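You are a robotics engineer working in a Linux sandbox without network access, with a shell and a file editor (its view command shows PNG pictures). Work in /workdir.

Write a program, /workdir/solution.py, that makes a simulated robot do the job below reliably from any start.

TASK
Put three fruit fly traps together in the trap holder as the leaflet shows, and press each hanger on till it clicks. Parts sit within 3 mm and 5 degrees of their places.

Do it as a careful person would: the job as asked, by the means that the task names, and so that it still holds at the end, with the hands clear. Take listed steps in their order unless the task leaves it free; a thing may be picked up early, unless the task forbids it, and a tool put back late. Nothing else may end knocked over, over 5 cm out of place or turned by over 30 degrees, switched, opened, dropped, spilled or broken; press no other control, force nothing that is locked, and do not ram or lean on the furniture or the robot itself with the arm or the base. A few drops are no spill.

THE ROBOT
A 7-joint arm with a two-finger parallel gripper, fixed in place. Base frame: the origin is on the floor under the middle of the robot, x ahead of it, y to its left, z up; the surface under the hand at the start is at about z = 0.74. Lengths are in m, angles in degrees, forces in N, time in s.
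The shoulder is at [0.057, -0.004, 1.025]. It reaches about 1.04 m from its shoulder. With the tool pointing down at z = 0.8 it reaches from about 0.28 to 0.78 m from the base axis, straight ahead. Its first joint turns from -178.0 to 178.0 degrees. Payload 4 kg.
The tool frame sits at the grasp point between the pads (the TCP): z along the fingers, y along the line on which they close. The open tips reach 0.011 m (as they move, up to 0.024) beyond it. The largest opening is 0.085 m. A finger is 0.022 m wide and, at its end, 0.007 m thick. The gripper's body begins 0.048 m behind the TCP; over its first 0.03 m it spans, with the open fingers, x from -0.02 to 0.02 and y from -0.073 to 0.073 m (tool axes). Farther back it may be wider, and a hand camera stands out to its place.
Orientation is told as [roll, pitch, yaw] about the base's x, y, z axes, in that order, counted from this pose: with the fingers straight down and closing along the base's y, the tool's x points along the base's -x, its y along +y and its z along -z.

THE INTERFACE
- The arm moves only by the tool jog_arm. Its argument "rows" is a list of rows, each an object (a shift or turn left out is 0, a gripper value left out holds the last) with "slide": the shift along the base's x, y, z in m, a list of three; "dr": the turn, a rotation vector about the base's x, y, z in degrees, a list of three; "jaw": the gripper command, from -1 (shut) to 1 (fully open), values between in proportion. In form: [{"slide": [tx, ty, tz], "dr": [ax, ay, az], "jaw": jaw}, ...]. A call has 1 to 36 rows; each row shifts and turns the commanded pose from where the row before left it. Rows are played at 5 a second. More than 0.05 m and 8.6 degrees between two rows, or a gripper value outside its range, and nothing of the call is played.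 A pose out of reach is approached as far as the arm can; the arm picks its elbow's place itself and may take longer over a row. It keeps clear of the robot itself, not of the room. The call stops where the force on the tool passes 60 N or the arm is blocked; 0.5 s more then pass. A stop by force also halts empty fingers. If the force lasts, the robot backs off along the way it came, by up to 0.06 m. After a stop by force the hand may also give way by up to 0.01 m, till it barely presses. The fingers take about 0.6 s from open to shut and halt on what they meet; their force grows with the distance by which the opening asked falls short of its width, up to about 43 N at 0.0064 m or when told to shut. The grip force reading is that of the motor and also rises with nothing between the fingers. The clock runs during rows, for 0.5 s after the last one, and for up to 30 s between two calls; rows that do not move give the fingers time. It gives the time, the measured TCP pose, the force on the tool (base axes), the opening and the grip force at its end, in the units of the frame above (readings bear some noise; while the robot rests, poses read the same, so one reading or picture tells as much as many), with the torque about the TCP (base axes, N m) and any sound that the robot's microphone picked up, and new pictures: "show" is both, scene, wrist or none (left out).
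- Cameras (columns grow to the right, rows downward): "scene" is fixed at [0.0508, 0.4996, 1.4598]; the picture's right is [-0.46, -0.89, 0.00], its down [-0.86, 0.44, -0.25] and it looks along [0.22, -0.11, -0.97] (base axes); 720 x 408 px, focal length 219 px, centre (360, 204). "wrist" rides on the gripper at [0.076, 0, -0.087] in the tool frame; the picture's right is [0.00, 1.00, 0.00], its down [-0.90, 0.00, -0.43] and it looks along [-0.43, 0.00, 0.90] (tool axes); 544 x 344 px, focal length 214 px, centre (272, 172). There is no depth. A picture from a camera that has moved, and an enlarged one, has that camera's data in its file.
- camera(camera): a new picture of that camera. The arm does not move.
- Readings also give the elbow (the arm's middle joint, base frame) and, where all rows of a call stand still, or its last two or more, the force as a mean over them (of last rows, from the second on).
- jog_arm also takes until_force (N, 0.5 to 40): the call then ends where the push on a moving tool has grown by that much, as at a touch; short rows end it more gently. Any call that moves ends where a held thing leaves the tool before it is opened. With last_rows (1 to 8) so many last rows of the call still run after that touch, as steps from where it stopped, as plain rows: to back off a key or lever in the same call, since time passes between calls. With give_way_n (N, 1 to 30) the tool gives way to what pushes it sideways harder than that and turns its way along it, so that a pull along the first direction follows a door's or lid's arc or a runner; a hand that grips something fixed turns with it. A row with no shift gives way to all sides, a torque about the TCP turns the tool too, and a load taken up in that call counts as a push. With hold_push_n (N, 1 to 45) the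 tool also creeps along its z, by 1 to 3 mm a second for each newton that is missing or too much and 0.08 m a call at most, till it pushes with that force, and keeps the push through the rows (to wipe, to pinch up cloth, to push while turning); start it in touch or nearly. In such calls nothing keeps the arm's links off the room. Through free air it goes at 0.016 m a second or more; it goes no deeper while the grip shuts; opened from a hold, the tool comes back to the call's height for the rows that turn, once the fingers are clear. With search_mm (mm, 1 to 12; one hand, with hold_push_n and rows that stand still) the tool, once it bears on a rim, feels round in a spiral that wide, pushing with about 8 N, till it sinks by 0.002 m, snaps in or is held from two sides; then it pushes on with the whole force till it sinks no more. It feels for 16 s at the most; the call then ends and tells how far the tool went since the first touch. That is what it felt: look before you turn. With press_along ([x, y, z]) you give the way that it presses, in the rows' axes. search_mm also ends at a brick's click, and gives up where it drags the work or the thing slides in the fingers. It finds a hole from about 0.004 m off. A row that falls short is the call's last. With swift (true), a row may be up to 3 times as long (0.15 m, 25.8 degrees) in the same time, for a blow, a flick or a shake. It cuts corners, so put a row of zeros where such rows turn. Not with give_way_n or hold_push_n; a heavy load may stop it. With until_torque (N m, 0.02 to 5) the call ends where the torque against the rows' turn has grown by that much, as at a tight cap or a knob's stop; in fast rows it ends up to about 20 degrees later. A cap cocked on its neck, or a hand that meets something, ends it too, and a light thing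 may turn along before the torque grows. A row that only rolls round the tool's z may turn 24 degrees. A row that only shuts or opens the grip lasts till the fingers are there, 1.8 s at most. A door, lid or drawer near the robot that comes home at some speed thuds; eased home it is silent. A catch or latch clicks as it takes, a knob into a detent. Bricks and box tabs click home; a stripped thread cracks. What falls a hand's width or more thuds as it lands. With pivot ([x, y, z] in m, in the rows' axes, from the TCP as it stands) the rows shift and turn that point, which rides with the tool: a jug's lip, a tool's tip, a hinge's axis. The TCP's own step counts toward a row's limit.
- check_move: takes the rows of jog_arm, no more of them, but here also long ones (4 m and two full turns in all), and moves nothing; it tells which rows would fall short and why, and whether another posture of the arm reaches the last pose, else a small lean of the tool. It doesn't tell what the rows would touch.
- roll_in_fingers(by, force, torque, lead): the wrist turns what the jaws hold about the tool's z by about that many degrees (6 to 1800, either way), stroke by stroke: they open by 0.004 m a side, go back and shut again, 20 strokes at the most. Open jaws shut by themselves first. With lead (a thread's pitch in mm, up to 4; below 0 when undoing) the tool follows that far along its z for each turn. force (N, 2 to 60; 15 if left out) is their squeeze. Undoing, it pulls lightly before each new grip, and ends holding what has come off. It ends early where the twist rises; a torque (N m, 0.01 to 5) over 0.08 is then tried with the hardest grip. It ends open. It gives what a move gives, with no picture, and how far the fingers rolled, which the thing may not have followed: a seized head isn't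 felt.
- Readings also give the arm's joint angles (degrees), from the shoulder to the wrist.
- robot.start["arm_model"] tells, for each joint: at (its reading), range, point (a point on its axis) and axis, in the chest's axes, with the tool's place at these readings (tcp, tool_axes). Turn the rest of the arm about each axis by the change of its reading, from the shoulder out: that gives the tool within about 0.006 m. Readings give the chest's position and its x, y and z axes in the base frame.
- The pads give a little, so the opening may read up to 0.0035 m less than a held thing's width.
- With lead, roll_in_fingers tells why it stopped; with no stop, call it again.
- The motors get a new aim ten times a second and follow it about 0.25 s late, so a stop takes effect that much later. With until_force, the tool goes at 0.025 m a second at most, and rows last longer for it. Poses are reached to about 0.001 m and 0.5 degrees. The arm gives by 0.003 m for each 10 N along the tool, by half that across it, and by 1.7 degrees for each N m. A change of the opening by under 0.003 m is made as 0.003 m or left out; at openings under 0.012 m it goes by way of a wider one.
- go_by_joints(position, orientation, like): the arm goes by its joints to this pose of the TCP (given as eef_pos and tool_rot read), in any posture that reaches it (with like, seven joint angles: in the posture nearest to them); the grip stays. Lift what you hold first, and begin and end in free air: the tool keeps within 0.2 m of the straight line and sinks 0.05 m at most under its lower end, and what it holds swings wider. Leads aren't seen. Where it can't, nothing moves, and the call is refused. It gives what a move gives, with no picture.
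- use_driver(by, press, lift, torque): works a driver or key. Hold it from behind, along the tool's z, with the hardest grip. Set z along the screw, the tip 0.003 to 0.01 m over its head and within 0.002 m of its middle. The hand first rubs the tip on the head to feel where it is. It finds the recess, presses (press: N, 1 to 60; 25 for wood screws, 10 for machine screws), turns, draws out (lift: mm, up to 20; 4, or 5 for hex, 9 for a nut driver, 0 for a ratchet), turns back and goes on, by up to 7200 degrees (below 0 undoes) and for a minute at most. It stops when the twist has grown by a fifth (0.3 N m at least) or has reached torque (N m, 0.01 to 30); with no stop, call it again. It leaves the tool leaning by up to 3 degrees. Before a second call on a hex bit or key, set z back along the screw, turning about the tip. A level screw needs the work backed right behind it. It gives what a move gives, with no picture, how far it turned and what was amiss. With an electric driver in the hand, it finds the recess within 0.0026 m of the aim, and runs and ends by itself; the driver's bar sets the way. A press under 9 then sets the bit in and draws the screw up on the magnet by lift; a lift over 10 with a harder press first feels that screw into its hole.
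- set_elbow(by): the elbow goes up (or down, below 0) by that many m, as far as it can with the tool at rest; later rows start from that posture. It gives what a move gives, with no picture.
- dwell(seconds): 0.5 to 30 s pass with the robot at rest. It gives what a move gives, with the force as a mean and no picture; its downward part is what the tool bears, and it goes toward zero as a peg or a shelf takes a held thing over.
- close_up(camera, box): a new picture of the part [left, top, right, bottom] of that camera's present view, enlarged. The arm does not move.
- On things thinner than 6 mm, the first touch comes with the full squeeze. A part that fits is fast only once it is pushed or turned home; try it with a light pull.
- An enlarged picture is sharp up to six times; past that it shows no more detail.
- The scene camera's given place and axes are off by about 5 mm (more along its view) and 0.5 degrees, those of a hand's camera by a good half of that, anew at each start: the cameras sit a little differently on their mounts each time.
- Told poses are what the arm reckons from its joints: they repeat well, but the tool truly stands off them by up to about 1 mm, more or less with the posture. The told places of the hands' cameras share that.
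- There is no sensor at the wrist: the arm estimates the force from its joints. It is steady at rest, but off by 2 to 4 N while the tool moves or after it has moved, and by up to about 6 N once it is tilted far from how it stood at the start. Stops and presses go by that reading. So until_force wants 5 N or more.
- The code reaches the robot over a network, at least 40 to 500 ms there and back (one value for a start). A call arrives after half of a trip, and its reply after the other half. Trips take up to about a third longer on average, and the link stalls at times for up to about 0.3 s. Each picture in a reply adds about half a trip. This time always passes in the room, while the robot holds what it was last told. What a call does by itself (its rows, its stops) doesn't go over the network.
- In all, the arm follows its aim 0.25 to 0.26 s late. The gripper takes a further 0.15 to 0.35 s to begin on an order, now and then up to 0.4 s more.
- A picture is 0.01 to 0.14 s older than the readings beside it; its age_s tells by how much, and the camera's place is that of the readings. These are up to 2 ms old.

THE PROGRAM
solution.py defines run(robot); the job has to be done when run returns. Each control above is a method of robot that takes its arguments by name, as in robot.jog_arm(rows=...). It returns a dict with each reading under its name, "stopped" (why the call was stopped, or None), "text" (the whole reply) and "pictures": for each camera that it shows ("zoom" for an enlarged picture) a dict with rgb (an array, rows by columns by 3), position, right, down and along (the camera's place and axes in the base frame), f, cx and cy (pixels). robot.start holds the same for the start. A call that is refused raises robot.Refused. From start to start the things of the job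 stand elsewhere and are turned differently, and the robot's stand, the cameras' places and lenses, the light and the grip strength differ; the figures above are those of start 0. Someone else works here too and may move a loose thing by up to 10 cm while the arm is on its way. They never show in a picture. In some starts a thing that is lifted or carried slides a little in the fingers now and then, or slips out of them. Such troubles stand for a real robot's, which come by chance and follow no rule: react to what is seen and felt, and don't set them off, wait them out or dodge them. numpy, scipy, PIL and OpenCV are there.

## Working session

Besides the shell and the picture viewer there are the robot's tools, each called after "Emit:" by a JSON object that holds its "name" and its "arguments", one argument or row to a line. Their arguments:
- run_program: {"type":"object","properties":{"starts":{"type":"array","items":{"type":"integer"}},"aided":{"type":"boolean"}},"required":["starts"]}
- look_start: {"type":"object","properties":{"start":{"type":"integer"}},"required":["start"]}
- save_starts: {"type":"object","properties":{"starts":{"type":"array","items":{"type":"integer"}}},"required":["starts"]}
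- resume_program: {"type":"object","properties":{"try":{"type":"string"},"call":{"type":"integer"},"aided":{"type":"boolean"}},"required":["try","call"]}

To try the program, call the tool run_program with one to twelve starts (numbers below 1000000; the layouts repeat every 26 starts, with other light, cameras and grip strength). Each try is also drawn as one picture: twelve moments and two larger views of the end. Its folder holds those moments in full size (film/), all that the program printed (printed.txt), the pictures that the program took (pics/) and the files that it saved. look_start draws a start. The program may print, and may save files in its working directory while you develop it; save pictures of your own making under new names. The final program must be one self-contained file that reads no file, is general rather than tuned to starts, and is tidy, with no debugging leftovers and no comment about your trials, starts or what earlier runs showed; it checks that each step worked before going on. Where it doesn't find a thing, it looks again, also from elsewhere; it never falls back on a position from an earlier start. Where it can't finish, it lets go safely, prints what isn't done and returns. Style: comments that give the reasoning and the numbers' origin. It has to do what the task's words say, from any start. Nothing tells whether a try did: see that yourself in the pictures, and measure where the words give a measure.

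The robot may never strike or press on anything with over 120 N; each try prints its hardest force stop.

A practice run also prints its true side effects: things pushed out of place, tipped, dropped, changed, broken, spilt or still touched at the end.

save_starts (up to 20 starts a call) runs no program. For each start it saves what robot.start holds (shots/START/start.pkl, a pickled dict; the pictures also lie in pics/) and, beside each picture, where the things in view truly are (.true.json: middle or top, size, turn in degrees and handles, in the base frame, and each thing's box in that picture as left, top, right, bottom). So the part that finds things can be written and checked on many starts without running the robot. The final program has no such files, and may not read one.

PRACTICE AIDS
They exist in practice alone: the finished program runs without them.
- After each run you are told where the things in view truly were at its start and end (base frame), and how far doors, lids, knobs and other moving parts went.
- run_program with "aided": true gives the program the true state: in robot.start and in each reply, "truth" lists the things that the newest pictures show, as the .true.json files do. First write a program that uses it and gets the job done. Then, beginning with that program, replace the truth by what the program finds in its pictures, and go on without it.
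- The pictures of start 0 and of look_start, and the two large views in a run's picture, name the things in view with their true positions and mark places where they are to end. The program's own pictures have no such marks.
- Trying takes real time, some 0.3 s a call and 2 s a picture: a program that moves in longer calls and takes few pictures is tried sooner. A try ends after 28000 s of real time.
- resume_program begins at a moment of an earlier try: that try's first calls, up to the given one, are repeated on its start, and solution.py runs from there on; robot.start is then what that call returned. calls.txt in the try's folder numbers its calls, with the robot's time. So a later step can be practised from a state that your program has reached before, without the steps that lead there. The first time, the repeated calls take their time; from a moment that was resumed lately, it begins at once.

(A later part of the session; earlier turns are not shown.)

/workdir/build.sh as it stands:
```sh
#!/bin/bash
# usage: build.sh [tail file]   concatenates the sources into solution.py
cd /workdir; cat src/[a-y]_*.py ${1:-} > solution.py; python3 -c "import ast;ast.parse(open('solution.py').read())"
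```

```bash
cd /workdir && cat src/a_geom.py src/c_view.py; sed -n '140,300p' src/d_find.py
```

```text
"""Put three fruit fly traps together in the trap holder.

The leaflet's order is: the three bowls into the rings, then onto each bowl's
stem a lure cage (open side up), a lure plug, a dome and last a hanger, whose
eye lies along the holder and which is pressed on till it clicks.

Everything is found with the wrist camera, by fitting the outlines of the
parts to the edges in its pictures.  Lengths are in m and angles in degrees
unless a name or comment says otherwise.
"""
import collections
import contextlib
import functools
import itertools
import math
import re
from dataclasses import dataclass, replace

import cv2
import numpy as np
from scipy.optimize import least_squares
from scipy.spatial import ConvexHull, cKDTree
from scipy.spatial.transform import Rotation

MM = 1e-3
UP = np.array([0.0, 0.0, 1.0])
FLAT = np.eye(3)[:2]            # the two level directions
TABLE = 0.74                    # height of the table top, from the task


class Failure(Exception):
    """A step that could not be done."""


class Mishap(Exception):
    """Something went otherwise than planned; after a fresh look the step can be tried anew."""


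# ---------------------------------------------------------------- geometry

def unit(v):
    return v / np.maximum(np.linalg.norm(v, axis=-1, keepdims=True), 1e-12)


@functools.lru_cache(maxsize=512)
def turn(axis, angle):
    """Rotation matrix about 'x', 'y' or 'z'."""
    i, j = {'x': (1, 2), 'y': (2, 0), 'z': (0, 1)}[axis]
    matrix, cos, sin = np.eye(3), math.cos(math.radians(angle)), math.sin(math.radians(angle))
    matrix[i, i], matrix[i, j], matrix[j, i], matrix[j, j] = cos, -sin, sin, cos
    return matrix


def rotvec(vector):
    """Rotation matrix of a rotation vector in radians."""
    return Rotation.from_rotvec(vector).as_matrix()


def wrap(angle, period=360.0):
    return (angle + period / 2) % period - period / 2


def arccos(value):
    return math.degrees(math.acos(max(-1.0, min(1.0, value))))


def bearing(v):
    return math.degrees(math.atan2(v[1], v[0]))


def level(angle):
    """Level unit vector with this bearing."""
    return turn('z', angle)[:, 0]


def apart(a, b):
    """Distance of two points seen from above."""
    return math.hypot(a[0] - b[0], a[1] - b[1])


def at_height(point, z):
    return np.array([point[0], point[1], z])


def lattice(directions, reach, step):
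    """Shifts of up to reach along each of the directions."""
    ticks = np.arange(-int(reach / step), int(reach / step) + 1) * step
    return np.array(list(itertools.product(ticks, repeat=len(directions)))) @ np.array(directions)


@dataclass(frozen=True)
class Frame:
    """A rigid placement: an origin, and axes as the columns of a matrix."""
    origin: np.ndarray
    axes: np.ndarray

    def out(self, points):
        return np.asarray(points) @ self.axes.T + self.origin

    def into(self, points):
        return (np.asarray(points) - self.origin) @ self.axes

    def __matmul__(self, other):
        return Frame(self.out(other.origin), self.axes @ other.axes)

    def inverse(self):
        return Frame(-self.origin @ self.axes, self.axes.T)

    def shifted(self, by):
        return Frame(self.origin + by, self.axes)

    def turned(self, rotation, pivot):
        return Frame(pivot + rotation @ (self.origin - pivot), rotation @ self.axes)

    def spun(self, angle):
        """Turned about its own z."""
        return Frame(self.origin, self.axes @ turn('z', angle))

    @property
    def axis(self):
        return self.axes[:, 2]

    @property
    def tilt(self):
        return arccos(self.axes[2, 2])


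ORIGIN = Frame(np.zeros(3), np.eye(3))


@dataclass(frozen=True)
class Pose:
    """A pose of the hand.

    heading: bearing of the camera's side of the hand (the tool's x);
    lean:    the fingers point toward the heading by this much;
    roll:    the fingers point to the left of the heading by this much.
    """
    tcp: np.ndarray
    heading: float
    lean: float = 0.0
    roll: float = 0.0

    def frame(self):
        axes = turn('z', self.heading) @ turn('x', self.roll) @ turn('y', -self.lean)
        return Frame(self.tcp, axes * [1, -1, -1])

    @staticmethod
    def of(frame):
        x, y, z = frame.axes.T.tolist()
        return Pose(frame.origin, bearing(y) + 90, bearing([-z[2], x[2]]), arccos(y[2]) - 90)

    def shifted(self, by):
        return Pose(self.tcp + by, self.heading, self.lean, self.roll)

    def backed(self, by):
        """The pose drawn back along the fingers."""
        return self.shifted(-by * self.frame.axis)


# ---------------------------------------------------------------- pictures

# The wrist camera on the tool, as told; its true mount is calibrated at each start.
CAMERA = Frame(np.array([0.0763, 0.0, -0.0867]), turn('y', -25.5) @ turn('z', 90))
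WRIST_SIZE = np.array([544, 344])


class View:
    """A picture with its camera.  For the wrist camera, opening says where the fingers are."""

    def __init__(self, picture, opening=None, mount=None):
        self.rgb = np.asarray(picture['rgb'], np.uint8)
        self.size = np.array(self.rgb.shape[1::-1])
        self.f = picture['f']
        self.centre = np.array([picture['cx'], picture['cy']]) - 0.5    # pixel centres are whole numbers
        u, _, vt = np.linalg.svd(np.array([picture['right'], picture['down'], picture['along']]).T)
        self.told = Frame(np.array(picture['position'], float), u @ vt)
        self.tool = self.told @ CAMERA.inverse()
        self.opening = opening
        self.remount(np.zeros(6) if mount is None else mount)
        # On a logarithmic scale an edge is as strong in shade as in light.
        self.log = cv2.GaussianBlur(np.log(self.rgb.astype(np.float32) + 12), (0, 0), 0.8)
        self._tensors = {}

    def remount(self, mount):
        """mount: the camera's true shift (m) and turn (rad) in its own axes."""
        self.camera = self.told @ Frame(mount[:3], rotvec(mount[3:]))

    def project(self, points):
        local = self.camera.into(points)
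        return self.centre + self.f * local[..., :2] / np.maximum(local[..., 2:], 1e-3)

    def on_level(self, pixel, z):
        """Where a pixel's ray meets the height z."""
        ray = self.camera.axes @ np.r_[(np.asarray(pixel) - self.centre) / self.f, 1]
        return self.camera.origin + ray * (z - self.camera.origin[2]) / min(ray[2], -1e-3)

    def scale(self, point):
        """Pixels a metre at this point."""
        return self.f / max(self.camera.into(point)[2], 0.02)

    def shows(self, points):
        """Which points lie in the picture and not behind the hand."""
        pixels = self.project(points)
        seen = ((pixels > 2) & (pixels < self.size - 3)).all(axis=-1) & (self.camera.into(points)[..., 2] > 0.02)
        if self.opening is not None:
            eye = self.tool.into(self.camera.origin)
            rays = self.tool.into(points) - eye
            rays[np.abs(rays) < 1e-9] = 1e-9
            for low, high in hand_boxes(self.opening)[:BOXES_IN_VIEW]:
                a, b = (low - 0.5 * MM - eye) / rays, (high + 0.5 * MM - eye) / rays
                enter, leave = np.minimum(a, b).max(axis=-1), np.maximum(a, b).min(axis=-1)
                seen &= ~((enter < leave) & (enter < 1) & (leave > 0))
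        return seen

    def hand_mask(self):
        mask = np.zeros(self.size[::-1], np.uint8)
        if self.opening is not None:
            for low, high in hand_boxes(self.opening)[:BOXES_IN_VIEW]:
                self.paint(mask, self.tool.out(list(itertools.product(*zip(low - MM, high + MM)))))
        return mask > 0

    def paint(self, mask, points):
        """Fills the outline of a convex body."""
        pixels = np.clip(self.project(points), -5000, 5000)
        cv2.fillConvexPoly(mask, cv2.convexHull(np.round(pixels * 16).astype(np.int32)), 1, shift=4)

    def silhouette(self, shape, frame):
        mask = np.zeros(self.size[::-1], np.uint8)
        for piece in shape.convex_pieces():
            self.paint(mask, frame.out(piece))
        return mask > 0

    @staticmethod
    def sample(image, pixels):
        """Reads an image at an array of pixels with two leading dimensions."""
        return cv2.remap(image, pixels.astype(np.float32), None, cv2.INTER_LINEAR,
                         borderMode=cv2.BORDER_REPLICATE)

    def tensor(self, blur):
        """The colour gradient's (xx, xy, yy) products, spread over blur pixels."""
        blur = max(0.5, round(blur * 2) / 2)
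        if blur not in self._tensors:
            gx, gy = (cv2.Sobel(self.log, cv2.CV_32F, *d, ksize=1) for d in ((1, 0), (0, 1)))
            products = np.dstack([(gx * gx).sum(2), (gx * gy).sum(2), (gy * gy).sum(2)])
            self._tensors[blur] = cv2.GaussianBlur(products, (0, 0), blur) * max(1.0, blur)
        return self._tensors[blur]

    def edges_of(self, shape, frame, spacing=1.5 * MM):
        """The edges of a part that this picture shows: points (own frame), normals (picture)."""
        points, tangents = shape.edges(frame.into(self.camera.origin), spacing)
        seen = self.shows(frame.out(points))
        points, tangents = points[seen], tangents[seen]
        along = unit(self.project(frame.out(points + 0.1 * MM * tangents)) - self.project(frame.out(points)))
        return points, along[:, ::-1] * [1, -1]

    def match(self, pixels, normals, reach):
        """The offset along each normal of the nearest clear edge, and its strength (0 for none)."""
        steps = np.arange(-reach - 1, reach + 1.01, 0.5)
        lines = pixels[:, None] + steps[None, :, None] * normals[:, None]
        sideways = (normals[:, ::-1] * [1, -1])[:, None]
        values = sum(self.sample(self.log, lines + k * sideways) for k in (-1.5, 0, 1.5)) / 3
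        slope = np.linalg.norm(values[:, 2:] - values[:, :-2], axis=2)
        before, here, after, steps = slope[:, :-2], slope[:, 1:-1], slope[:, 2:], steps[2:-2]
        peak = (here > before) & (here >= after) & (here > 0.02)        # grain stays under 0.02
        merit = peak * here / (here + 0.05) * np.exp(-2 * (steps / reach) ** 2)
        best = np.arange(len(pixels)), merit.argmax(axis=1)
        a, b, c = before[best], here[best], after[best]
        offset = steps[best[1]] + 0.25 * (a - c) / np.minimum(a - 2 * b + c, -1e-6)
        return np.where(peak[best], offset, 0), peak[best] * b / (b + 0.03)


def scan(view, shape, frame, shifts, tolerance):
    """How well a part's edges lie on the picture's edges (0 to 1), for each shift of the part."""
    points, normals = view.edges_of(shape, frame, max(shape.radius / 10, 3 * tolerance))
    if len(points) < 20:
        return np.zeros(len(shifts))
    pixels = view.project(frame.out(points)[None] + shifts[:, None])
    xx, xy, yy = np.moveaxis(view.sample(view.tensor(tolerance * view.scale(frame.origin)), pixels), 2, 0)
    nx, ny = normals.T
    across = np.maximum(xx * nx * nx + 2 * xy * nx * ny + yy * ny * ny, 0)
    excess = np.maximum(np.sqrt(across) - np.sqrt(np.maximum(xx + yy - across, 0)), 0)
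    return (excess / (excess + 0.06)).mean(axis=1)


def search(views, shape, frames, shifts, step):
    """Each frame at the best of the shifts (step apart), the best frames first."""
    scores = np.array([sum(scan(view, shape, frame, shifts, 0.5 * step) for view in views) for frame in frames])
    return [frames[i].shifted(shifts[scores[i].argmax()]) for i in np.argsort(-scores.max(axis=1))]


def refine(views, shape, frame, basis, freedom, reaches=(2.5, 1.8, 1.2, 1.0, 0.8, 0.8)):
    """Fits a part to the edges; returns its frame and the share of its edges that were found.

    freedom: how far it may shift along (mm) and turn about (degrees) the columns of basis;
    reaches: how far off an edge may be in each round, in mm.
    """
    sigma = np.r_[np.array(freedom[:3]) * MM, np.radians(freedom[3:])]
    pivot = frame.out(shape.middle)

    def moved(x):
        return frame.turned(rotvec(basis @ (x * sigma)[3:]), pivot).shifted(basis @ (x * sigma)[:3])

    def observe(view, x, reach):
        """For each edge point: offset, strength, pixels a mm, and how the offset changes with x."""
        points, normals = view.edges_of(shape, moved(x))
        if not len(points):
            return np.zeros((0, 9))
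        pixels, scale = view.project(moved(x).out(points)), view.scale(pivot) * MM
        slopes = [((view.project(moved(x + 0.01 * e).out(points)) - pixels) * normals).sum(1) * 100 for e in np.eye(6)]
        return np.column_stack([*view.match(pixels, normals, max(1.5, reach * scale)), [scale] * len(points), *slopes])

    x, found = np.zeros(6), 0.0
    for reach in reaches:
        table = np.concatenate([observe(view, x, reach) for view in views])
        if len(table) < 20:
            return frame, 0.0
        (offset, strength, scale), slopes = table[:, :3].T, table[:, 3:]
        spread = np.maximum(0.5, 0.3 * reach * scale)
        change = np.zeros(6)
        for _ in range(4):
            # Neighbouring points share their errors, so ten count as one against the prior.
            weight = 0.1 * strength / (spread ** 2 + (offset - slopes @ change) ** 2)
            change = np.linalg.solve(slopes.T @ (weight[:, None] * slopes) + np.eye(6),
                                     slopes.T @ (weight * offset) - x)
        x = x + change
        found = float(np.mean((strength > 0) & (np.abs(offset - slopes @ change) < np.maximum(0.7, 0.4 * scale))))
    return moved(x), found
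    r, g, b = np.moveaxis(view.log - tint, 2, 0)
    colours = {BOWL: ramp(np.minimum(r, g) - b, 0.6, 1.0),
               CAGE: ramp(g - np.maximum(r, b), 0.1, 0.3),
               PLUG: ramp(r - np.maximum(g, b), 0.45, 0.7)}
    if shape in colours:
        return colours[shape]
    # The hanger is darker, and the dome lighter, than the 12 cm of table round it.
    light = np.maximum(np.maximum(r, g), b).astype(np.float32)
    middle = view.on_level(view.size / 2, TABLE)
    shrink = max(1.0, 0.12 * view.scale(middle) / 31)
    small = cv2.resize(light, None, fx=1 / shrink, fy=1 / shrink, interpolation=cv2.INTER_AREA)
    ground = cv2.medianBlur(np.clip(small * 40, 0, 255).astype(np.uint8), 31).astype(np.float32) / 40
    contrast = light - cv2.resize(ground, tuple(view.size.tolist()))
    plain = (1 - np.max(list(colours.values()), axis=0)) * (1 - ramp(r - b, 0.35, 0.55))
    return plain * (ramp(-contrast, 0.15, 0.45) if shape is HANGER else ramp(contrast, 0.0, 0.15))


def peaks(image, grid, spacing, least, most):
    """The strongest places of a plan view, at least spacing apart."""
    image, places = image.copy(), []
    while len(places) < most and image.max() > least:
        place = grid.reshape(-1, 3)[image.argmax()]
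        image[np.linalg.norm(grid - place, axis=2) < spacing] = -1
        places.append(place)
    return places


def likely_places(views, colours, shape, holder, allowed):
    """Where the pictures show a patch of the part's colour and size, strongest first."""
    cell = 0.003
    grid = plan_grid(holder, TABLE + min(shape.height / 2, 0.035), cell)
    image = plan_view(views, colours, grid)[0] * allowed(grid)
    size = shape.radius / cell
    patch = cv2.GaussianBlur(image, (0, 0), 0.6 * size) - cv2.GaussianBlur(image, (0, 0), 1.5 * size)
    return peaks(patch, grid, 1.7 * shape.radius, 0.03 if shape is DOME else 0.08, 10)


def spins(shape, step):
    """The turns about its own axis in which a part looks different."""
    return range(0, 180, step) if shape is HANGER else (0,)


def resting_frame(shape, place, rest, heading, spin=0):
    """The frame of a part that rests in this way with its middle over place."""
    tilt, height = rest
    axes = turn('z', heading) @ turn('y', tilt) @ turn('z', spin)
    return Frame(at_height(place - axes @ shape.middle, TABLE + height), axes)


def agreement(view, shape, frame, colour):
    """How well the part's silhouette covers its colour in the picture (0 to 1)."""
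    within, free = view.silhouette(shape, frame), ~view.hand_mask()
    width = 2 * max(1, int(0.2 * shape.radius * view.scale(frame.origin))) + 1
    around = (cv2.dilate(within.astype(np.uint8), np.ones((width, width), np.uint8)) > 0) & ~within
    if (within & free).sum() < 20 or (around & free).sum() < 10:
        return 0.0
    share = max(0.0, colour[within & free].mean() - 0.7 * colour[around & free].mean())
    if shape is HANGER:     # its cap looks alike from both ends, so the top of its small eye counts extra
        wire = shape.wire(2 * MM)[0]
        top = view.project(frame.out(wire[wire[:, 2] > shape.height - 5 * MM]))
        share *= 0.5 + 0.5 * ramp(view.sample(colour, top[None]).mean(), 0.1, 0.5)
    return float(share)


def judge(views, colours, shape, frame, found):
    """The frame with the quality of its fit (0 to 1), from edges found, their sharpness and the colour."""
    edges = found * np.mean([scan(view, shape, frame, np.zeros((1, 3)), 0.3 * MM) for view in views])
    if shape.clear:     # it has no colour, but mutes what is behind it: a bowl's chroma falls from 1.1 to 0.15
        chroma = np.concatenate([np.ptp(view.log[view.silhouette(shape, frame)], axis=1) for view in views] + [[1]])
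        return frame, float(np.sqrt(edges) * (1 - ramp(chroma, 0.3, 0.6).mean()))
    match = np.mean([agreement(view, shape, frame, colour) for view, colour in zip(views, colours)])
    return frame, float(np.cbrt(edges * match))


def best_of(fits):
    return max(fits, key=lambda fit: fit[1])


def settle(view, colour, shape, frame):
    """Fits a part that rests on the table from a frame close to its own; returns the frame and the quality."""
    spin = 25 if shape is HANGER else 0
    if abs(wrap(frame.tilt, 180)) < 5:
        basis, freedom = np.eye(3), (5, 5, 0.4, 0, 0, spin)
    else:
        ahead = level(bearing(frame.axis))
        basis = np.c_[ahead, np.cross(UP, ahead), UP]
        freedom = 5, 5, 0.4, spin, 0 if abs(frame.tilt - 90) < 5 else 2, 12
    return judge([view], [colour], shape, *refine([view], shape, frame, basis, freedom))


def recognise(view, colour, shape, place, rest):
    """The best frame of a part that rests near place in this way, and the quality of the fit."""
    step = max(1.5 * MM, shape.radius / 16)
    shifts = lattice(FLAT, max(0.01, 0.4 * shape.radius), step)
    if rest[0] % 180 == 0:
        frames = [resting_frame(shape, place, rest, 0, spin) for spin in spins(shape, 15)]
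        return settle(view, colour, shape, search([view], shape, frames, shifts, step)[0])
    fits = []
    # A lying part looks much alike end for end, so each quarter of the headings gets its own fit.
    for headings in np.arange(0, 360, 5 if shape is BOWL else 15).reshape(4, -1):
        frames = [resting_frame(shape, place, rest, heading, spin)
                  for heading in headings for spin in spins(shape, 45)]
        fits.append(settle(view, colour, shape, search([view], shape, frames, shifts, step)[0]))
    # Seen end on, its heading and distance show only in fine detail, so the best fit is searched round.
    frame = best_of(fits)[0]
    frames = [frame.turned(turn('z', angle), frame.out(shape.middle)) for angle in np.arange(-12, 12.1, 1.5)]
    fits.append(settle(view, colour, shape, search([view], shape, frames, lattice(FLAT, 3 * step, step / 3), MM)[0]))
    return best_of(fits)


def locate(views, colours, shape, place):
    """Fits of a part that lies anyhow within 5 cm of place and 13 cm of the table, from several views."""
    step = shape.radius / 7
    across, up = np.arange(-0.05, 0.05, step), np.arange(0.5 * shape.radius, 0.13, step)
    middles = np.stack(np.meshgrid(across, across, up), -1).reshape(-1, len(up), 3) + at_height(place, TABLE)
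    merit = np.zeros(middles.shape[:2])
    if not shape.clear:     # its middle is where all views show its colour
        merit = sum(view.sample(cv2.GaussianBlur(colour, (0, 0), 0.5 * shape.radius * view.scale(place)),
                                view.project(middles)) for view, colour in zip(views, colours))
    middles = middles.reshape(-1, 3)[np.argsort(-merit.ravel())[:None if shape.clear else 1000]]
    centre = middles.mean(axis=0)
    turns = [turn('z', heading) @ turn('y', tilt) @ turn('z', spin) for tilt in range(0, 181, 15)
             for heading in np.linspace(0, 360, int(23 * math.sin(math.radians(tilt))) + 1, endpoint=False)
             for spin in spins(shape, 60)]
    frames = search(views, shape, [Frame(centre - axes @ shape.middle, axes) for axes in turns], middles - centre, step)
    fits = []
    for frame in frames[:10]:
        tips = np.radians(lattice(frame.axes.T[:2], 10, 5))
        near = [frame.turned(rotvec(tip), frame.out(shape.middle)) for tip in tips]
        frame = search(views, shape, near, lattice(np.eye(3), step, step / 2), step / 2)[0]
        freedom = 3, 3, 3, 8, 8, 30 if shape is HANGER else 0
        fits.append(judge(views, colours, shape, *refine(views, shape, frame, frame.axes, freedom)))
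    return fits


def find_leaflet(views, tint, holder):
    """The frame of the leaflet's front foot (y to its back): where warm paper begins behind the holder."""
    cell = 0.005
    grid = plan_grid(holder, TABLE + 0.015, cell)
    paper, _ = plan_view(views, [ramp((view.log - tint) @ [1, 0, -1], 0.06, 0.16) for view in views], grid)
    behind = holder.into(grid)[..., 1] > BOARD[1] + 0.03
    u, v = np.meshgrid(np.arange(-55, 56) * cell, np.arange(-20, 21) * cell)
    best, leaflet = 0.4, None
    for angle in range(-14, 15):
        along, back, _ = np.moveaxis(np.dstack([u, v, 0 * u]) @ turn('z', angle), 2, 0)
        face = (np.abs(along) < LEAFLET_HALF_WIDTH) & (back > 0.005) & (back < 0.035)
        front = (np.abs(along) < LEAFLET_HALF_WIDTH) & (back < 0) & (back > -0.025)
        ends = (np.abs(np.abs(along) - LEAFLET_HALF_WIDTH - 0.025) < 0.015) & (np.abs(back - 0.015) < 0.015)
        kernel = face / face.sum() - 0.7 * front / front.sum() - 0.3 * ends / ends.sum()
        score = cv2.filter2D(paper, -1, kernel.astype(np.float32)) * behind
        if score.max() > best:
            best = score.max()
            leaflet = Frame(at_height(grid.reshape(-1, 3)[score.argmax()], TABLE), turn('z', angle) @ holder.axes)
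    return leaflet
```

```bash
cd /workdir && ./build.sh && grep -c "DBG\|pickle" solution.py; md5sum solution.py; mkdir -p old/v6 && cp src/*.py solution.py old/v6/
```

```text
0
a0681a6ffd5110f0db6a73132162e2a4  solution.py
```

Emit:
{"name": "run_program", "arguments": {
  "starts": [13,14,15,16,17,18,19,20,21,22,23,24]
}}

```text
start 13: the program ran to its end; ended at 1254 s after 519 calls; force stops 0; side effects: none; picture: runs/033_start13/film.png
truly, at the start (base frame, m): trap bowl middle [0.136, 0.425, 0.804], turned -23.0 degrees; lure cage middle [0.297, 0.458, 0.751], turned 164.0 degrees; lure plug middle [0.676, 0.26, 0.756], turned 175.0 degrees; trap dome middle [0.636, 0.442, 0.779], turned 127.0 degrees; trap bowl middle [0.09, 0.659, 0.804], turned -53.0 degrees; lure cage middle [0.47, 0.279, 0.751], turned -160.0 degrees; lure plug middle [0.375, 0.346, 0.756], turned 22.0 degrees; trap dome middle [0.64, 0.161, 0.779], turned -42.0 degrees; trap bowl middle [0.232, 0.59, 0.804], turned -71.0 degrees; lure cage middle [0.524, 0.22, 0.751], turned -103.0 degrees; lure plug middle [0.313, 0.376, 0.756], turned -87.0 degrees; trap dome middle [0.546, 0.087, 0.779], turned -87.0 degrees; trap hanger middle [0.81, 0.271, 0.751], turned 97.0 degrees; trap hanger middle [0.527, 0.471, 0.751], turned -117.0 degrees; trap hanger middle [0.355, 0.284, 0.751], turned -99.0 degrees
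truly, at the end (base frame, m): trap bowl middle [0.401, 0.506, 0.816], turned -52.0 degrees; lure cage middle [0.578, 0.328, 0.809], turned 135.0 degrees; lure plug middle [0.402, 0.507, 0.818], turned -151.0 degrees; trap dome middle [0.578, 0.328, 0.83], turned 37.0 degrees; trap bowl middle [0.578, 0.329, 0.816], turned -113.0 degrees; lure cage middle [0.489, 0.419, 0.809], turned -145.0 degrees; lure plug middle [0.489, 0.42, 0.818], turned 20.0 degrees; trap dome middle [0.401, 0.506, 0.83], turned 4.0 degrees; trap bowl middle [0.489, 0.419, 0.816], turned -102.0 degrees; lure cage middle [0.401, 0.506, 0.809], turned -73.0 degrees; lure plug middle [0.579, 0.328, 0.818], turned -105.0 degrees; trap dome middle [0.489, 0.419, 0.83], turned -56.0 degrees; trap hanger middle [0.578, 0.329, 0.887], turned -45.0 degrees; trap hanger middle [0.401, 0.506, 0.887], turned -45.0 degrees; trap hanger middle [0.489, 0.419, 0.887], turned 135.0 degrees
Looking again, since a free move ended early: stopped in row 10: the held thing left the tool; the commanded pose is now the measured one.
Looking again, since the bowl is no longer where it was.
All three traps are together, and each hanger has clicked.

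start 14: the program ran to its end; ended at 1054 s after 473 calls; force stops 0; side effects: none; picture: runs/033_start14/film.png
truly, at the start (base frame, m): trap bowl middle [0.257, 0.648, 0.804], turned -159.0 degrees; lure cage middle [0.417, 0.634, 0.751], turned 90.0 degrees; lure plug middle [0.521, 0.565, 0.756], turned 27.0 degrees; trap dome middle [0.65, 0.303, 0.779], turned -118.0 degrees; trap bowl middle [0.134, 0.769, 0.804], turned -2.0 degrees; lure cage middle [0.405, 0.221, 0.751], turned -57.0 degrees; lure plug middle [0.355, 0.287, 0.756], turned -88.0 degrees; trap dome middle [0.691, 0.084, 0.779], turned 106.0 degrees; trap bowl middle [0.193, 0.5, 0.804], turned -84.0 degrees; lure cage middle [0.612, 0.202, 0.751], turned 11.0 degrees; lure plug middle [0.259, 0.427, 0.756], turned 43.0 degrees; trap dome middle [0.532, 0.115, 0.779], turned -126.0 degrees; trap hanger middle [0.274, 0.333, 0.751], turned -164.0 degrees; trap hanger middle [0.389, 0.334, 0.751], turned -18.0 degrees; trap hanger middle [0.363, 0.424, 0.751], turned -164.0 degrees
truly, at the end (base frame, m): trap bowl middle [0.454, 0.453, 0.816], turned 174.0 degrees; lure cage middle [0.541, 0.365, 0.809], turned -30.0 degrees; lure plug middle [0.541, 0.364, 0.818], turned -25.0 degrees; trap dome middle [0.455, 0.453, 0.83], turned -98.0 degrees; trap bowl middle [0.541, 0.365, 0.816], turned -46.0 degrees; lure cage middle [0.455, 0.453, 0.809], turned -43.0 degrees; lure plug middle [0.455, 0.452, 0.818], turned -88.0 degrees; trap dome middle [0.365, 0.542, 0.83], turned 151.0 degrees; trap bowl middle [0.365, 0.542, 0.816], turned -99.0 degrees; lure cage middle [0.364, 0.541, 0.809], turned 56.0 degrees; lure plug middle [0.365, 0.542, 0.818],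 turned 42.0 degrees; trap dome middle [0.541, 0.365, 0.83], turned -111.0 degrees; trap hanger middle [0.454, 0.453, 0.887], turned -44.0 degrees; trap hanger middle [0.541, 0.365, 0.887], turned 135.0 degrees; trap hanger middle [0.365, 0.542, 0.887], turned 135.0 degrees
Looking again, since a free move ended early: stopped in row 22: the held thing left the tool; the commanded pose is now the measured one.
Looking again, since a free move ended early: stopped in row 12: the held thing left the tool; the commanded pose is now the measured one.
All three traps are together, and each hanger has clicked.

start 15: the program ran to its end; ended at 973 s after 504 calls; force stops 0; side effects: none; picture: runs/033_start15/film.png
truly, at the start (base frame, m): trap bowl middle [0.395, 0.65, 0.804], turned -129.0 degrees; lure cage middle [0.091, 0.532, 0.751], turned 36.0 degrees; lure plug middle [0.501, 0.204, 0.756], turned 108.0 degrees; trap dome middle [0.515, 0.535, 0.779], turned 143.0 degrees; trap bowl middle [0.172, 0.745, 0.804], turned 156.0 degrees; lure cage middle [0.371, 0.215, 0.751], turned 93.0 degrees; lure plug middle [0.216, 0.461, 0.756], turned -61.0 degrees; trap dome middle [0.748, 0.227, 0.779], turned 129.0 degrees; trap bowl middle [0.367, 0.372, 0.804], turned 155.0 degrees; lure cage middle [0.222, 0.632, 0.751], turned -172.0 degrees; lure plug middle [0.14, 0.421, 0.756], turned -98.0 degrees; trap dome middle [0.657, 0.141, 0.779], turned 97.0 degrees; trap hanger middle [0.629, 0.44, 0.751], turned -140.0 degrees; trap hanger middle [0.616, 0.388, 0.751], turned 31.0 degrees; trap hanger middle [0.536, 0.071, 0.751], turned -144.0 degrees
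truly, at the end (base frame, m): trap bowl middle [0.489, 0.417, 0.816], turned -159.0 degrees; lure cage middle [0.577, 0.328, 0.809], turned -28.0 degrees; lure plug middle [0.489, 0.418, 0.818], turned 123.0 degrees; trap dome middle [0.577, 0.327, 0.83], turned 37.0 degrees; trap bowl middle [0.577, 0.328, 0.816], turned 112.0 degrees; lure cage middle [0.401, 0.505, 0.809], turned 108.0 degrees; lure plug middle [0.577, 0.329, 0.818], turned -120.0 degrees; trap dome middle [0.489, 0.417, 0.83], turned 161.0 degrees; trap bowl middle [0.401, 0.506, 0.816], turned 155.0 degrees; lure cage middle [0.489, 0.418, 0.809], turned 158.0 degrees; lure plug middle [0.401, 0.506, 0.818], turned -130.0 degrees; trap dome middle [0.402, 0.505, 0.83], turned 142.0 degrees; trap hanger middle [0.401, 0.506, 0.887], turned -45.0 degrees; trap hanger middle [0.489, 0.417, 0.887], turned 135.0 degrees; trap hanger middle [0.577, 0.328, 0.887], turned -45.0 degrees
Looking again, since a free move ended early: stopped in row 21: the held thing left the tool; the commanded pose is now the measured one.
Looking again, since a free move ended early: stopped in row 6: the held thing left the tool; the commanded pose is now the measured one.
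Looking again, since a free move ended early: stopped in row 6: the held thing left the tool; the commanded pose is now the measured one.
All three traps are together, and each hanger has clicked.

start 16: the program ran to its end; ended at 753 s after 399 calls; force stops 0; side effects: none; picture: runs/033_start16/film.png
truly, at the start (base frame, m): trap bowl middle [0.369, 0.637, 0.804], turned 132.0 degrees; lure cage middle [0.407, 0.284, 0.751], turned 156.0 degrees; lure plug middle [0.351, 0.227, 0.756], turned 49.0 degrees; trap dome middle [0.664, 0.264, 0.779], turned -156.0 degrees; trap bowl middle [0.182, 0.649, 0.804], turned 174.0 degrees; lure cage middle [0.414, 0.195, 0.751], turned -128.0 degrees; lure plug middle [0.01, 0.568, 0.756], turned -113.0 degrees; trap dome middle [0.758, 0.12, 0.779], turned 19.0 degrees; trap bowl middle [0.142, 0.511, 0.804], turned -44.0 degrees; lure cage middle [0.194, 0.38, 0.751], turned 175.0 degrees; lure plug middle [0.294, 0.312, 0.756], turned 14.0 degrees; trap dome middle [0.606, 0.027, 0.779], turned 119.0 degrees; trap hanger middle [0.488, 0.483, 0.751], turned -38.0 degrees; trap hanger middle [0.433, 0.124, 0.751], turned -67.0 degrees; trap hanger middle [0.414, 0.55, 0.751], turned -171.0 degrees; leaflet middle [0.667, 0.529, 0.873], turned -51.0 degrees
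truly, at the end (base frame, m): trap bowl middle [0.506, 0.329, 0.816], turned 87.0 degrees; lure cage middle [0.417, 0.417, 0.809], turned 157.0 degrees; lure plug middle [0.507, 0.329, 0.818], turned 50.0 degrees; trap dome middle [0.417, 0.417, 0.83], turned -126.0 degrees; trap bowl middle [0.417, 0.417, 0.816], turned 143.0 degrees; lure cage middle [0.506, 0.329, 0.809], turned -114.0 degrees; lure plug middle [0.329, 0.505, 0.818], turned -145.0 degrees; trap dome middle [0.505, 0.328, 0.83], turned 49.0 degrees; trap bowl middle [0.328, 0.505, 0.816], turned -59.0 degrees; lure cage middle [0.329, 0.506, 0.809], turned 176.0 degrees; lure plug middle [0.418, 0.417, 0.818], turned 14.0 degrees; trap dome middle [0.328, 0.505, 0.83], turned 179.0 degrees; trap hanger middle [0.328, 0.505, 0.887], turned 135.0 degrees; trap hanger middle [0.417, 0.417, 0.887], turned 134.0 degrees; trap hanger middle [0.506, 0.329, 0.887], turned -45.0 degrees; leaflet middle [0.667, 0.529, 0.873], turned -51.0 degrees
All three traps are together, and each hanger has clicked.

start 17: the program ran to its end; ended at 857 s after 414 calls; force stops 0; side effects: none; picture: runs/033_start17/film.png
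truly, at the start (base frame, m): trap bowl middle [0.698, 0.243, 0.804], turned -23.0 degrees; lure cage middle [0.372, 0.364, 0.751], turned -92.0 degrees; lure plug middle [0.419, -0.191, 0.756], turned 129.0 degrees; trap dome middle [0.631, -0.371, 0.779], turned 53.0 degrees; trap bowl middle [0.511, 0.263, 0.804], turned -81.0 degrees; lure cage middle [0.431, 0.023, 0.751], turned 57.0 degrees; lure plug middle [0.318, -0.046, 0.756], turned 131.0 degrees; trap dome middle [0.477, -0.492, 0.779], turned -52.0 degrees; trap bowl middle [0.349, 0.191, 0.804], turned -153.0 degrees; lure cage middle [0.658, -0.164, 0.751], turned 84.0 degrees; lure plug middle [0.382, -0.125, 0.756], turned 30.0 degrees; trap dome middle [0.367, -0.353, 0.779], turned -87.0 degrees; trap hanger middle [0.495, 0.164, 0.751], turned -12.0 degrees; trap hanger middle [0.448, -0.115, 0.751], turned -143.0 degrees; trap hanger middle [0.611, -0.257, 0.751], turned -39.0 degrees; leaflet middle [0.817, -0.107, 0.873], turned -92.0 degrees
truly, at the end (base frame, m): trap bowl middle [0.54, -0.177, 0.816], turned -69.0 degrees; lure cage middle [0.541, 0.073, 0.809], turned -137.0 degrees; lure plug middle [0.542, -0.053, 0.818], turned 156.0 degrees; trap dome middle [0.54, -0.177, 0.83], turned 69.0 degrees; trap bowl middle [0.541, -0.052, 0.816], turned -112.0 degrees; lure cage middle [0.541, -0.053, 0.809], turned 41.0 degrees; lure plug middle [0.54, -0.178, 0.818], turned 115.0 degrees; trap dome middle [0.541, 0.073, 0.83], turned 7.0 degrees; trap bowl middle [0.541, 0.074, 0.816], turned -169.0 degrees; lure cage middle [0.54, -0.178, 0.809], turned 39.0 degrees; lure plug middle [0.542, 0.073, 0.818], turned 59.0 degrees; trap dome middle [0.541, -0.053, 0.83], turned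 -43.0 degrees; trap hanger middle [0.541, -0.052, 0.887], turned 90.0 degrees; trap hanger middle [0.541, 0.074, 0.887], turned 90.0 degrees; trap hanger middle [0.54, -0.177, 0.887], turned 89.0 degrees; leaflet middle [0.817, -0.107, 0.873], turned -92.0 degrees
All three traps are together, and each hanger has clicked.

start 18: the program ran to its end; ended at 938 s after 460 calls; force stops 0; side effects: none; picture: runs/033_start18/film.png
truly, at the start (base frame, m): trap bowl middle [0.654, 0.292, 0.804], turned 81.0 degrees; lure cage middle [0.468, 0.294, 0.751], turned 66.0 degrees; lure plug middle [0.375, 0.502, 0.756], turned 175.0 degrees; trap dome middle [0.486, -0.375, 0.779], turned 26.0 degrees; trap bowl middle [0.592, 0.417, 0.804], turned 105.0 degrees; lure cage middle [0.493, 0.022, 0.751], turned 114.0 degrees; lure plug middle [0.364, 0.089, 0.756], turned -109.0 degrees; trap dome middle [0.737, -0.398, 0.779], turned -17.0 degrees; trap bowl middle [0.467, 0.157, 0.804], turned 14.0 degrees; lure cage middle [0.376, 0.403, 0.751], turned 131.0 degrees; lure plug middle [0.347, -0.084, 0.756], turned -48.0 degrees; trap dome middle [0.387, -0.241, 0.779], turned 132.0 degrees; trap hanger middle [0.638, -0.142, 0.751], turned 68.0 degrees; trap hanger middle [0.496, -0.231, 0.751], turned -65.0 degrees; trap hanger middle [0.699, -0.078, 0.751], turned -129.0 degrees
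truly, at the end (base frame, m): trap bowl middle [0.592, 0.05, 0.816], turned 66.0 degrees; lure cage middle [0.592, 0.05, 0.809], turned 39.0 degrees; lure plug middle [0.592, -0.073, 0.818], turned 77.0 degrees; trap dome middle [0.592, 0.049, 0.83], turned 67.0 degrees; trap bowl middle [0.591, -0.074, 0.816], turned 62.0 degrees; lure cage middle [0.592, -0.074, 0.809], turned 100.0 degrees; lure plug middle [0.592, 0.177, 0.818], turned -105.0 degrees; trap dome middle [0.592, -0.073, 0.83], turned 13.0 degrees; trap bowl middle [0.591, 0.176, 0.816], turned 14.0 degrees; lure cage middle [0.591, 0.176, 0.809], turned 101.0 degrees; lure plug middle [0.593, 0.05, 0.818], turned -15.0 degrees; trap dome middle [0.591, 0.177, 0.83], turned 177.0 degrees; trap hanger middle [0.592, 0.05, 0.887], turned -90.0 degrees; trap hanger middle [0.591, 0.176, 0.887], turned -87.0 degrees; trap hanger middle [0.591, -0.074, 0.887], turned 91.0 degrees; leaflet middle [0.844, 0.127, 0.873], turned -89.0 degrees
Looking again, since a free move ended early: stopped in row 14: the held thing left the tool; the commanded pose is now the measured one.
All three traps are together, and each hanger has clicked.

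start 19: the program ran to its end; ended at 870 s after 442 calls; force stops 0; side effects: none; picture: runs/033_start19/film.png
truly, at the start (base frame, m): trap bowl middle [0.132, 0.778, 0.804], turned 79.0 degrees; lure cage middle [0.49, 0.473, 0.751], turned 55.0 degrees; lure plug middle [0.068, 0.41, 0.756], turned -34.0 degrees; trap dome middle [0.602, 0.383, 0.779], turned 43.0 degrees; trap bowl middle [0.191, 0.444, 0.804], turned 85.0 degrees; lure cage middle [0.065, 0.493, 0.751], turned -33.0 degrees; lure plug middle [0.295, 0.329, 0.756], turned 65.0 degrees; trap dome middle [0.753, 0.155, 0.779], turned 163.0 degrees; trap bowl middle [0.005, 0.67, 0.804], turned 80.0 degrees; lure cage middle [0.351, 0.285, 0.751], turned 43.0 degrees; lure plug middle [0.495, 0.213, 0.756], turned -121.0 degrees; trap dome middle [0.38, 0.173, 0.779], turned -74.0 degrees; trap hanger middle [0.373, 0.34, 0.751], turned 156.0 degrees; trap hanger middle [0.639, 0.113, 0.751], turned 39.0 degrees; trap hanger middle [0.445, 0.267, 0.751], turned -26.0 degrees
truly, at the end (base frame, m): trap bowl middle [0.471, 0.364, 0.816], turned 34.0 degrees; lure cage middle [0.471, 0.364, 0.809], turned -34.0 degrees; lure plug middle [0.384, 0.454, 0.818], turned -61.0 degrees; trap dome middle [0.382, 0.454, 0.83], turned -2.0 degrees; trap bowl middle [0.295, 0.542, 0.816], turned 85.0 degrees; lure cage middle [0.295, 0.542, 0.809], turned -63.0 degrees; lure plug middle [0.296, 0.543, 0.818], turned 82.0 degrees; trap dome middle [0.471, 0.365, 0.83], turned -167.0 degrees; trap bowl middle [0.383, 0.454, 0.816], turned 50.0 degrees; lure cage middle [0.383, 0.454, 0.809], turned 44.0 degrees; lure plug middle [0.471, 0.364, 0.818], turned -105.0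 degrees; trap dome middle [0.295, 0.542, 0.83], turned -27.0 degrees; trap hanger middle [0.471, 0.364, 0.887], turned -44.0 degrees; trap hanger middle [0.383, 0.454, 0.887], turned -44.0 degrees; trap hanger middle [0.295, 0.542, 0.887], turned -44.0 degrees
Looking again, since a free move ended early: stopped in row 16: the held thing left the tool; the commanded pose is now the measured one.
All three traps are together, and each hanger has clicked.

start 20: the program ran to its end; ended at 1057 s after 483 calls; force stops 0; side effects: none; picture: runs/033_start20/film.png
truly, at the start (base frame, m): trap bowl middle [0.534, 0.231, 0.804], turned 81.0 degrees; lure cage middle [0.421, 0.065, 0.751], turned -90.0 degrees; lure plug middle [0.365, -0.115, 0.756], turned 91.0 degrees; trap dome middle [0.538, -0.345, 0.779], turned 115.0 degrees; trap bowl middle [0.502, 0.383, 0.804], turned 150.0 degrees; lure cage middle [0.357, -0.176, 0.751], turned 81.0 degrees; lure plug middle [0.396, -0.014, 0.756], turned -62.0 degrees; trap dome middle [0.35, -0.362, 0.779], turned -155.0 degrees; trap bowl middle [0.344, 0.293, 0.804], turned -6.0 degrees; lure cage middle [0.47, -0.014, 0.751], turned 71.0 degrees; lure plug middle [0.66, 0.052, 0.756], turned 122.0 degrees; trap dome middle [0.425, -0.517, 0.779], turned -179.0 degrees; trap hanger middle [0.638, -0.119, 0.751], turned -57.0 degrees; trap hanger middle [0.637, -0.262, 0.751], turned -16.0 degrees; trap hanger middle [0.658, -0.011, 0.751], turned -9.0 degrees; leaflet middle [0.804, 0.013, 0.873], turned -92.0 degrees
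truly, at the end (base frame, m): trap bowl middle [0.541, -0.05, 0.816], turned 52.0 degrees; lure cage middle [0.542, 0.076, 0.809], turned -90.0 degrees; lure plug middle [0.543, 0.076, 0.818], turned 121.0 degrees; trap dome middle [0.542, -0.049, 0.83], turned 144.0 degrees; trap bowl middle [0.542, 0.075, 0.816], turned 106.0 degrees; lure cage middle [0.541, -0.177, 0.809], turned 98.0 degrees; lure plug middle [0.543, -0.049, 0.818], turned -75.0 degrees; trap dome middle [0.541, -0.177, 0.83], turned -123.0 degrees; trap bowl middle [0.54, -0.177, 0.816], turned -79.0 degrees; lure cage middle [0.542, -0.05, 0.809], turned 71.0 degrees; lure plug middle [0.54, -0.177, 0.818], turned -13.0 degrees; trap dome middle [0.542, 0.075, 0.83], turned -104.0 degrees; trap hanger middle [0.542, 0.075, 0.887], turned -91.0 degrees; trap hanger middle [0.54, -0.177, 0.887], turned 90.0 degrees; trap hanger middle [0.541, -0.05, 0.887], turned -91.0 degrees; leaflet middle [0.804, 0.013, 0.873], turned -92.0 degrees
Looking again, since a free move ended early: stopped in row 2: the arm was blocked (forearm on something outside); the commanded pose is now the measured one.
All three traps are together, and each hanger has clicked.

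start 21: the program ran to its end; ended at 1316 s after 640 calls; force stops 0; side effects: trap lure on the floor; picture: runs/033_start21/film.png
truly, at the start (base frame, m): trap bowl middle [0.445, 0.505, 0.804], turned 43.0 degrees; lure cage middle [0.372, 0.556, 0.751], turned 128.0 degrees; lure plug middle [0.377, 0.639, 0.756], turned 86.0 degrees; trap dome middle [0.694, 0.119, 0.779], turned -75.0 degrees; trap bowl middle [0.148, 0.634, 0.804], turned -177.0 degrees; lure cage middle [0.354, 0.304, 0.751], turned -162.0 degrees; lure plug middle [0.564, 0.147, 0.756], turned -154.0 degrees; trap dome middle [0.442, 0.15, 0.779], turned 31.0 degrees; trap bowl middle [0.189, 0.473, 0.804], turned -32.0 degrees; lure cage middle [0.595, 0.427, 0.751], turned 15.0 degrees; lure plug middle [0.254, 0.381, 0.756], turned -103.0 degrees; trap dome middle [0.506, 0.027, 0.779], turned 144.0 degrees; trap hanger middle [0.271, 0.294, 0.751], turned 148.0 degrees; trap hanger middle [0.793, 0.38, 0.751], turned -39.0 degrees; trap hanger middle [0.652, 0.03, 0.751], turned 169.0 degrees
truly, at the end (base frame, m): trap bowl middle [0.399, 0.435, 0.816], turned 44.0 degrees; lure cage middle [0.489, 0.348, 0.809], turned 24.0 degrees; trap dome middle [0.399, 0.435, 0.83], turned -45.0 degrees; trap bowl middle [0.489, 0.348, 0.816], turned 137.0 degrees; lure cage middle [0.398, 0.435, 0.809], turned -146.0 degrees; lure plug middle [0.49, 0.349, 0.818], turned -136.0 degrees; trap dome middle [0.489, 0.348, 0.83], turned 33.0 degrees; trap bowl middle [0.576, 0.259, 0.816], turned -77.0 degrees; lure cage middle [0.576, 0.258, 0.809], turned -45.0 degrees; lure plug middle [0.399, 0.435, 0.818], turned -103.0 degrees; trap dome middle [0.506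, 0.027, 0.779], turned 144.0 degrees; trap hanger middle [0.489, 0.348, 0.887], turned -44.0 degrees; trap hanger middle [0.399, 0.435, 0.887], turned 135.0 degrees; trap hanger middle [0.652, 0.03, 0.751], turned 169.0 degrees
Looking again, since a free move ended early: stopped in row 18: the held thing left the tool; the commanded pose is now the measured one.
Looking again, since no further plug was found.
Leaving a step undone, since no further plug was found.
Looking again, since a free move ended early: stopped in row 7: the held thing left the tool; the commanded pose is now the measured one.
Looking again, since a free move ended early: stopped in row 11: the held thing left the tool; the commanded pose is now the measured one.
Trap 3 is not done: it lacks its plug, dome, hanger.

start 22: the program ran to its end; ended at 900 s after 443 calls; force stops 0; side effects: none; picture: runs/033_start22/film.png
truly, at the start (base frame, m): trap bowl middle [0.648, 0.131, 0.804], turned -6.0 degrees; lure cage middle [0.64, -0.091, 0.751], turned 106.0 degrees; lure plug middle [0.43, 0.215, 0.756], turned 12.0 degrees; trap dome middle [0.652, -0.238, 0.779], turned -103.0 degrees; trap bowl middle [0.616, 0.329, 0.804], turned 152.0 degrees; lure cage middle [0.355, 0.274, 0.751], turned 29.0 degrees; lure plug middle [0.448, -0.393, 0.756], turned 152.0 degrees; trap dome middle [0.353, -0.22, 0.779], turned 99.0 degrees; trap bowl middle [0.427, 0.388, 0.804], turned -101.0 degrees; lure cage middle [0.467, -0.243, 0.751], turned -105.0 degrees; lure plug middle [0.334, -0.329, 0.756], turned 149.0 degrees; trap dome middle [0.404, -0.024, 0.779], turned 67.0 degrees; trap hanger middle [0.306, -0.122, 0.751], turned 161.0 degrees; trap hanger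 middle [0.671, -0.152, 0.751], turned -155.0 degrees; trap hanger middle [0.365, -0.137, 0.751], turned -122.0 degrees
truly, at the end (base frame, m): trap bowl middle [0.54, 0.126, 0.816], turned -6.0 degrees; lure cage middle [0.542, -0.125, 0.809], turned -14.0 degrees; lure plug middle [0.542, -0.125, 0.818], turned -34.0 degrees; trap dome middle [0.541, -0.125, 0.83], turned -147.0 degrees; trap bowl middle [0.541, 0.0, 0.816], turned 122.0 degrees; lure cage middle [0.542, 0.001, 0.809], turned -16.0 degrees; lure plug middle [0.542, 0.001, 0.818], turned -165.0 degrees; trap dome middle [0.541, 0.125, 0.83], turned 159.0 degrees; trap bowl middle [0.541, -0.125, 0.816], turned -160.0 degrees; lure cage middle [0.54, 0.126, 0.809], turned -60.0 degrees; lure plug middle [0.541, 0.126, 0.818], turned -134.0 degrees; trap dome middle [0.542, 0.001, 0.83], turned 80.0 degrees; trap hanger middle [0.541, 0.0, 0.887], turned 90.0 degrees; trap hanger middle [0.541, -0.125, 0.887], turned 90.0 degrees; trap hanger middle [0.54, 0.126, 0.887], turned -90.0 degrees; leaflet middle [0.81, 0.066, 0.873], turned -90.0 degrees
Looking again, since a free move ended early: stopped in row 6: the held thing left the tool; the commanded pose is now the measured one.
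All three traps are together, and each hanger has clicked.

start 23: the program ran to its end; ended at 900 s after 402 calls; force stops 0; side effects: none; picture: runs/033_start23/film.png
truly, at the start (base frame, m): trap bowl middle [0.416, 0.676, 0.804], turned 127.0 degrees; lure cage middle [0.176, 0.34, 0.751], turned 89.0 degrees; lure plug middle [0.283, 0.283, 0.756], turned 148.0 degrees; trap dome middle [0.444, 0.102, 0.779], turned -2.0 degrees; trap bowl middle [0.191, 0.635, 0.804], turned -62.0 degrees; lure cage middle [0.098, 0.416, 0.751], turned 131.0 degrees; lure plug middle [0.686, 0.264, 0.756], turned 72.0 degrees; trap dome middle [0.795, -0.06, 0.779], turned -139.0 degrees; trap bowl middle [0.284, 0.519, 0.804], turned 107.0 degrees; lure cage middle [0.55, 0.465, 0.751], turned 126.0 degrees; lure plug middle [0.556, 0.137, 0.756], turned -60.0 degrees; trap dome middle [0.72, 0.052, 0.779], turned 73.0 degrees; trap hanger middle [0.504, 0.204, 0.751], turned 109.0 degrees; trap hanger middle [0.594, 0.349, 0.751], turned -170.0 degrees; trap hanger middle [0.416, 0.234, 0.751], turned -108.0 degrees
truly, at the end (base frame, m): trap bowl middle [0.577, 0.257, 0.816], turned 97.0 degrees; lure cage middle [0.4, 0.435, 0.809], turned 74.0 degrees; lure plug middle [0.401, 0.435, 0.818], turned 148.0 degrees; trap dome middle [0.489, 0.347, 0.83], turned 28.0 degrees; trap bowl middle [0.489, 0.346, 0.816], turned -111.0 degrees; lure cage middle [0.49, 0.346, 0.809], turned 85.0 degrees; lure plug middle [0.577, 0.256, 0.818], turned 61.0 degrees; trap dome middle [0.577, 0.256, 0.83], turned -109.0 degrees; trap bowl middle [0.4, 0.435, 0.816], turned 92.0 degrees; lure cage middle [0.577, 0.257, 0.809], turned 6.0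 degrees; lure plug middle [0.49, 0.347, 0.818], turned -30.0 degrees; trap dome middle [0.4, 0.436, 0.83], turned 134.0 degrees; trap hanger middle [0.577, 0.257, 0.887], turned 136.0 degrees; trap hanger middle [0.4, 0.435, 0.887], turned 135.0 degrees; trap hanger middle [0.489, 0.346, 0.887], turned 136.0 degrees
All three traps are together, and each hanger has clicked.

start 24: the program ran to its end; ended at 875 s after 433 calls; force stops 0; side effects: none; picture: runs/033_start24/film.png
truly, at the start (base frame, m): trap bowl middle [0.21, 0.607, 0.804], turned 46.0 degrees; lure cage middle [0.461, 0.507, 0.751], turned 61.0 degrees; lure plug middle [0.391, 0.572, 0.756], turned -159.0 degrees; trap dome middle [0.499, 0.083, 0.779], turned -146.0 degrees; trap bowl middle [0.199, 0.774, 0.804], turned -163.0 degrees; lure cage middle [0.607, 0.369, 0.751], turned 31.0 degrees; lure plug middle [0.531, 0.431, 0.756], turned -83.0 degrees; trap dome middle [0.798, 0.066, 0.779], turned -165.0 degrees; trap bowl middle [0.133, 0.464, 0.804], turned -30.0 degrees; lure cage middle [0.342, 0.389, 0.751], turned -74.0 degrees; lure plug middle [0.617, 0.204, 0.756], turned -52.0 degrees; trap dome middle [0.575, -0.033, 0.779], turned 107.0 degrees; trap hanger middle [0.395, 0.104, 0.751], turned 72.0 degrees; trap hanger middle [0.664, 0.015, 0.751], turned -65.0 degrees; trap hanger middle [0.67, 0.244, 0.751], turned 92.0 degrees
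truly, at the end (base frame, m): trap bowl middle [0.451, 0.382, 0.816], turned 16.0 degrees; lure cage middle [0.363, 0.471, 0.809], turned 151.0 degrees; lure plug middle [0.541, 0.293, 0.818], turned 113.0 degrees; trap dome middle [0.363, 0.471, 0.83], turned -85.0 degrees; trap bowl middle [0.541, 0.294, 0.816], turned 141.0 degrees; lure cage middle [0.451, 0.382, 0.809], turned 90.0 degrees; lure plug middle [0.451, 0.381, 0.818], turned -156.0 degrees; trap dome middle [0.542, 0.294, 0.83], turned -134.0 degrees; trap bowl middle [0.363, 0.471, 0.816], turned -44.0 degrees; lure cage middle [0.541, 0.294, 0.809], turned -89.0 degrees; lure plug middle [0.363, 0.471, 0.818], turned -4.0 degrees; trap dome middle [0.451, 0.382, 0.83], turned 167.0 degrees; trap hanger middle [0.363, 0.471, 0.887], turned -44.0 degrees; trap hanger middle [0.451, 0.382, 0.887], turned 137.0 degrees; trap hanger middle [0.541, 0.294, 0.887], turned 135.0 degrees
Looking again, since the bowl is no longer where it was.
All three traps are together, and each hanger has clicked.
```

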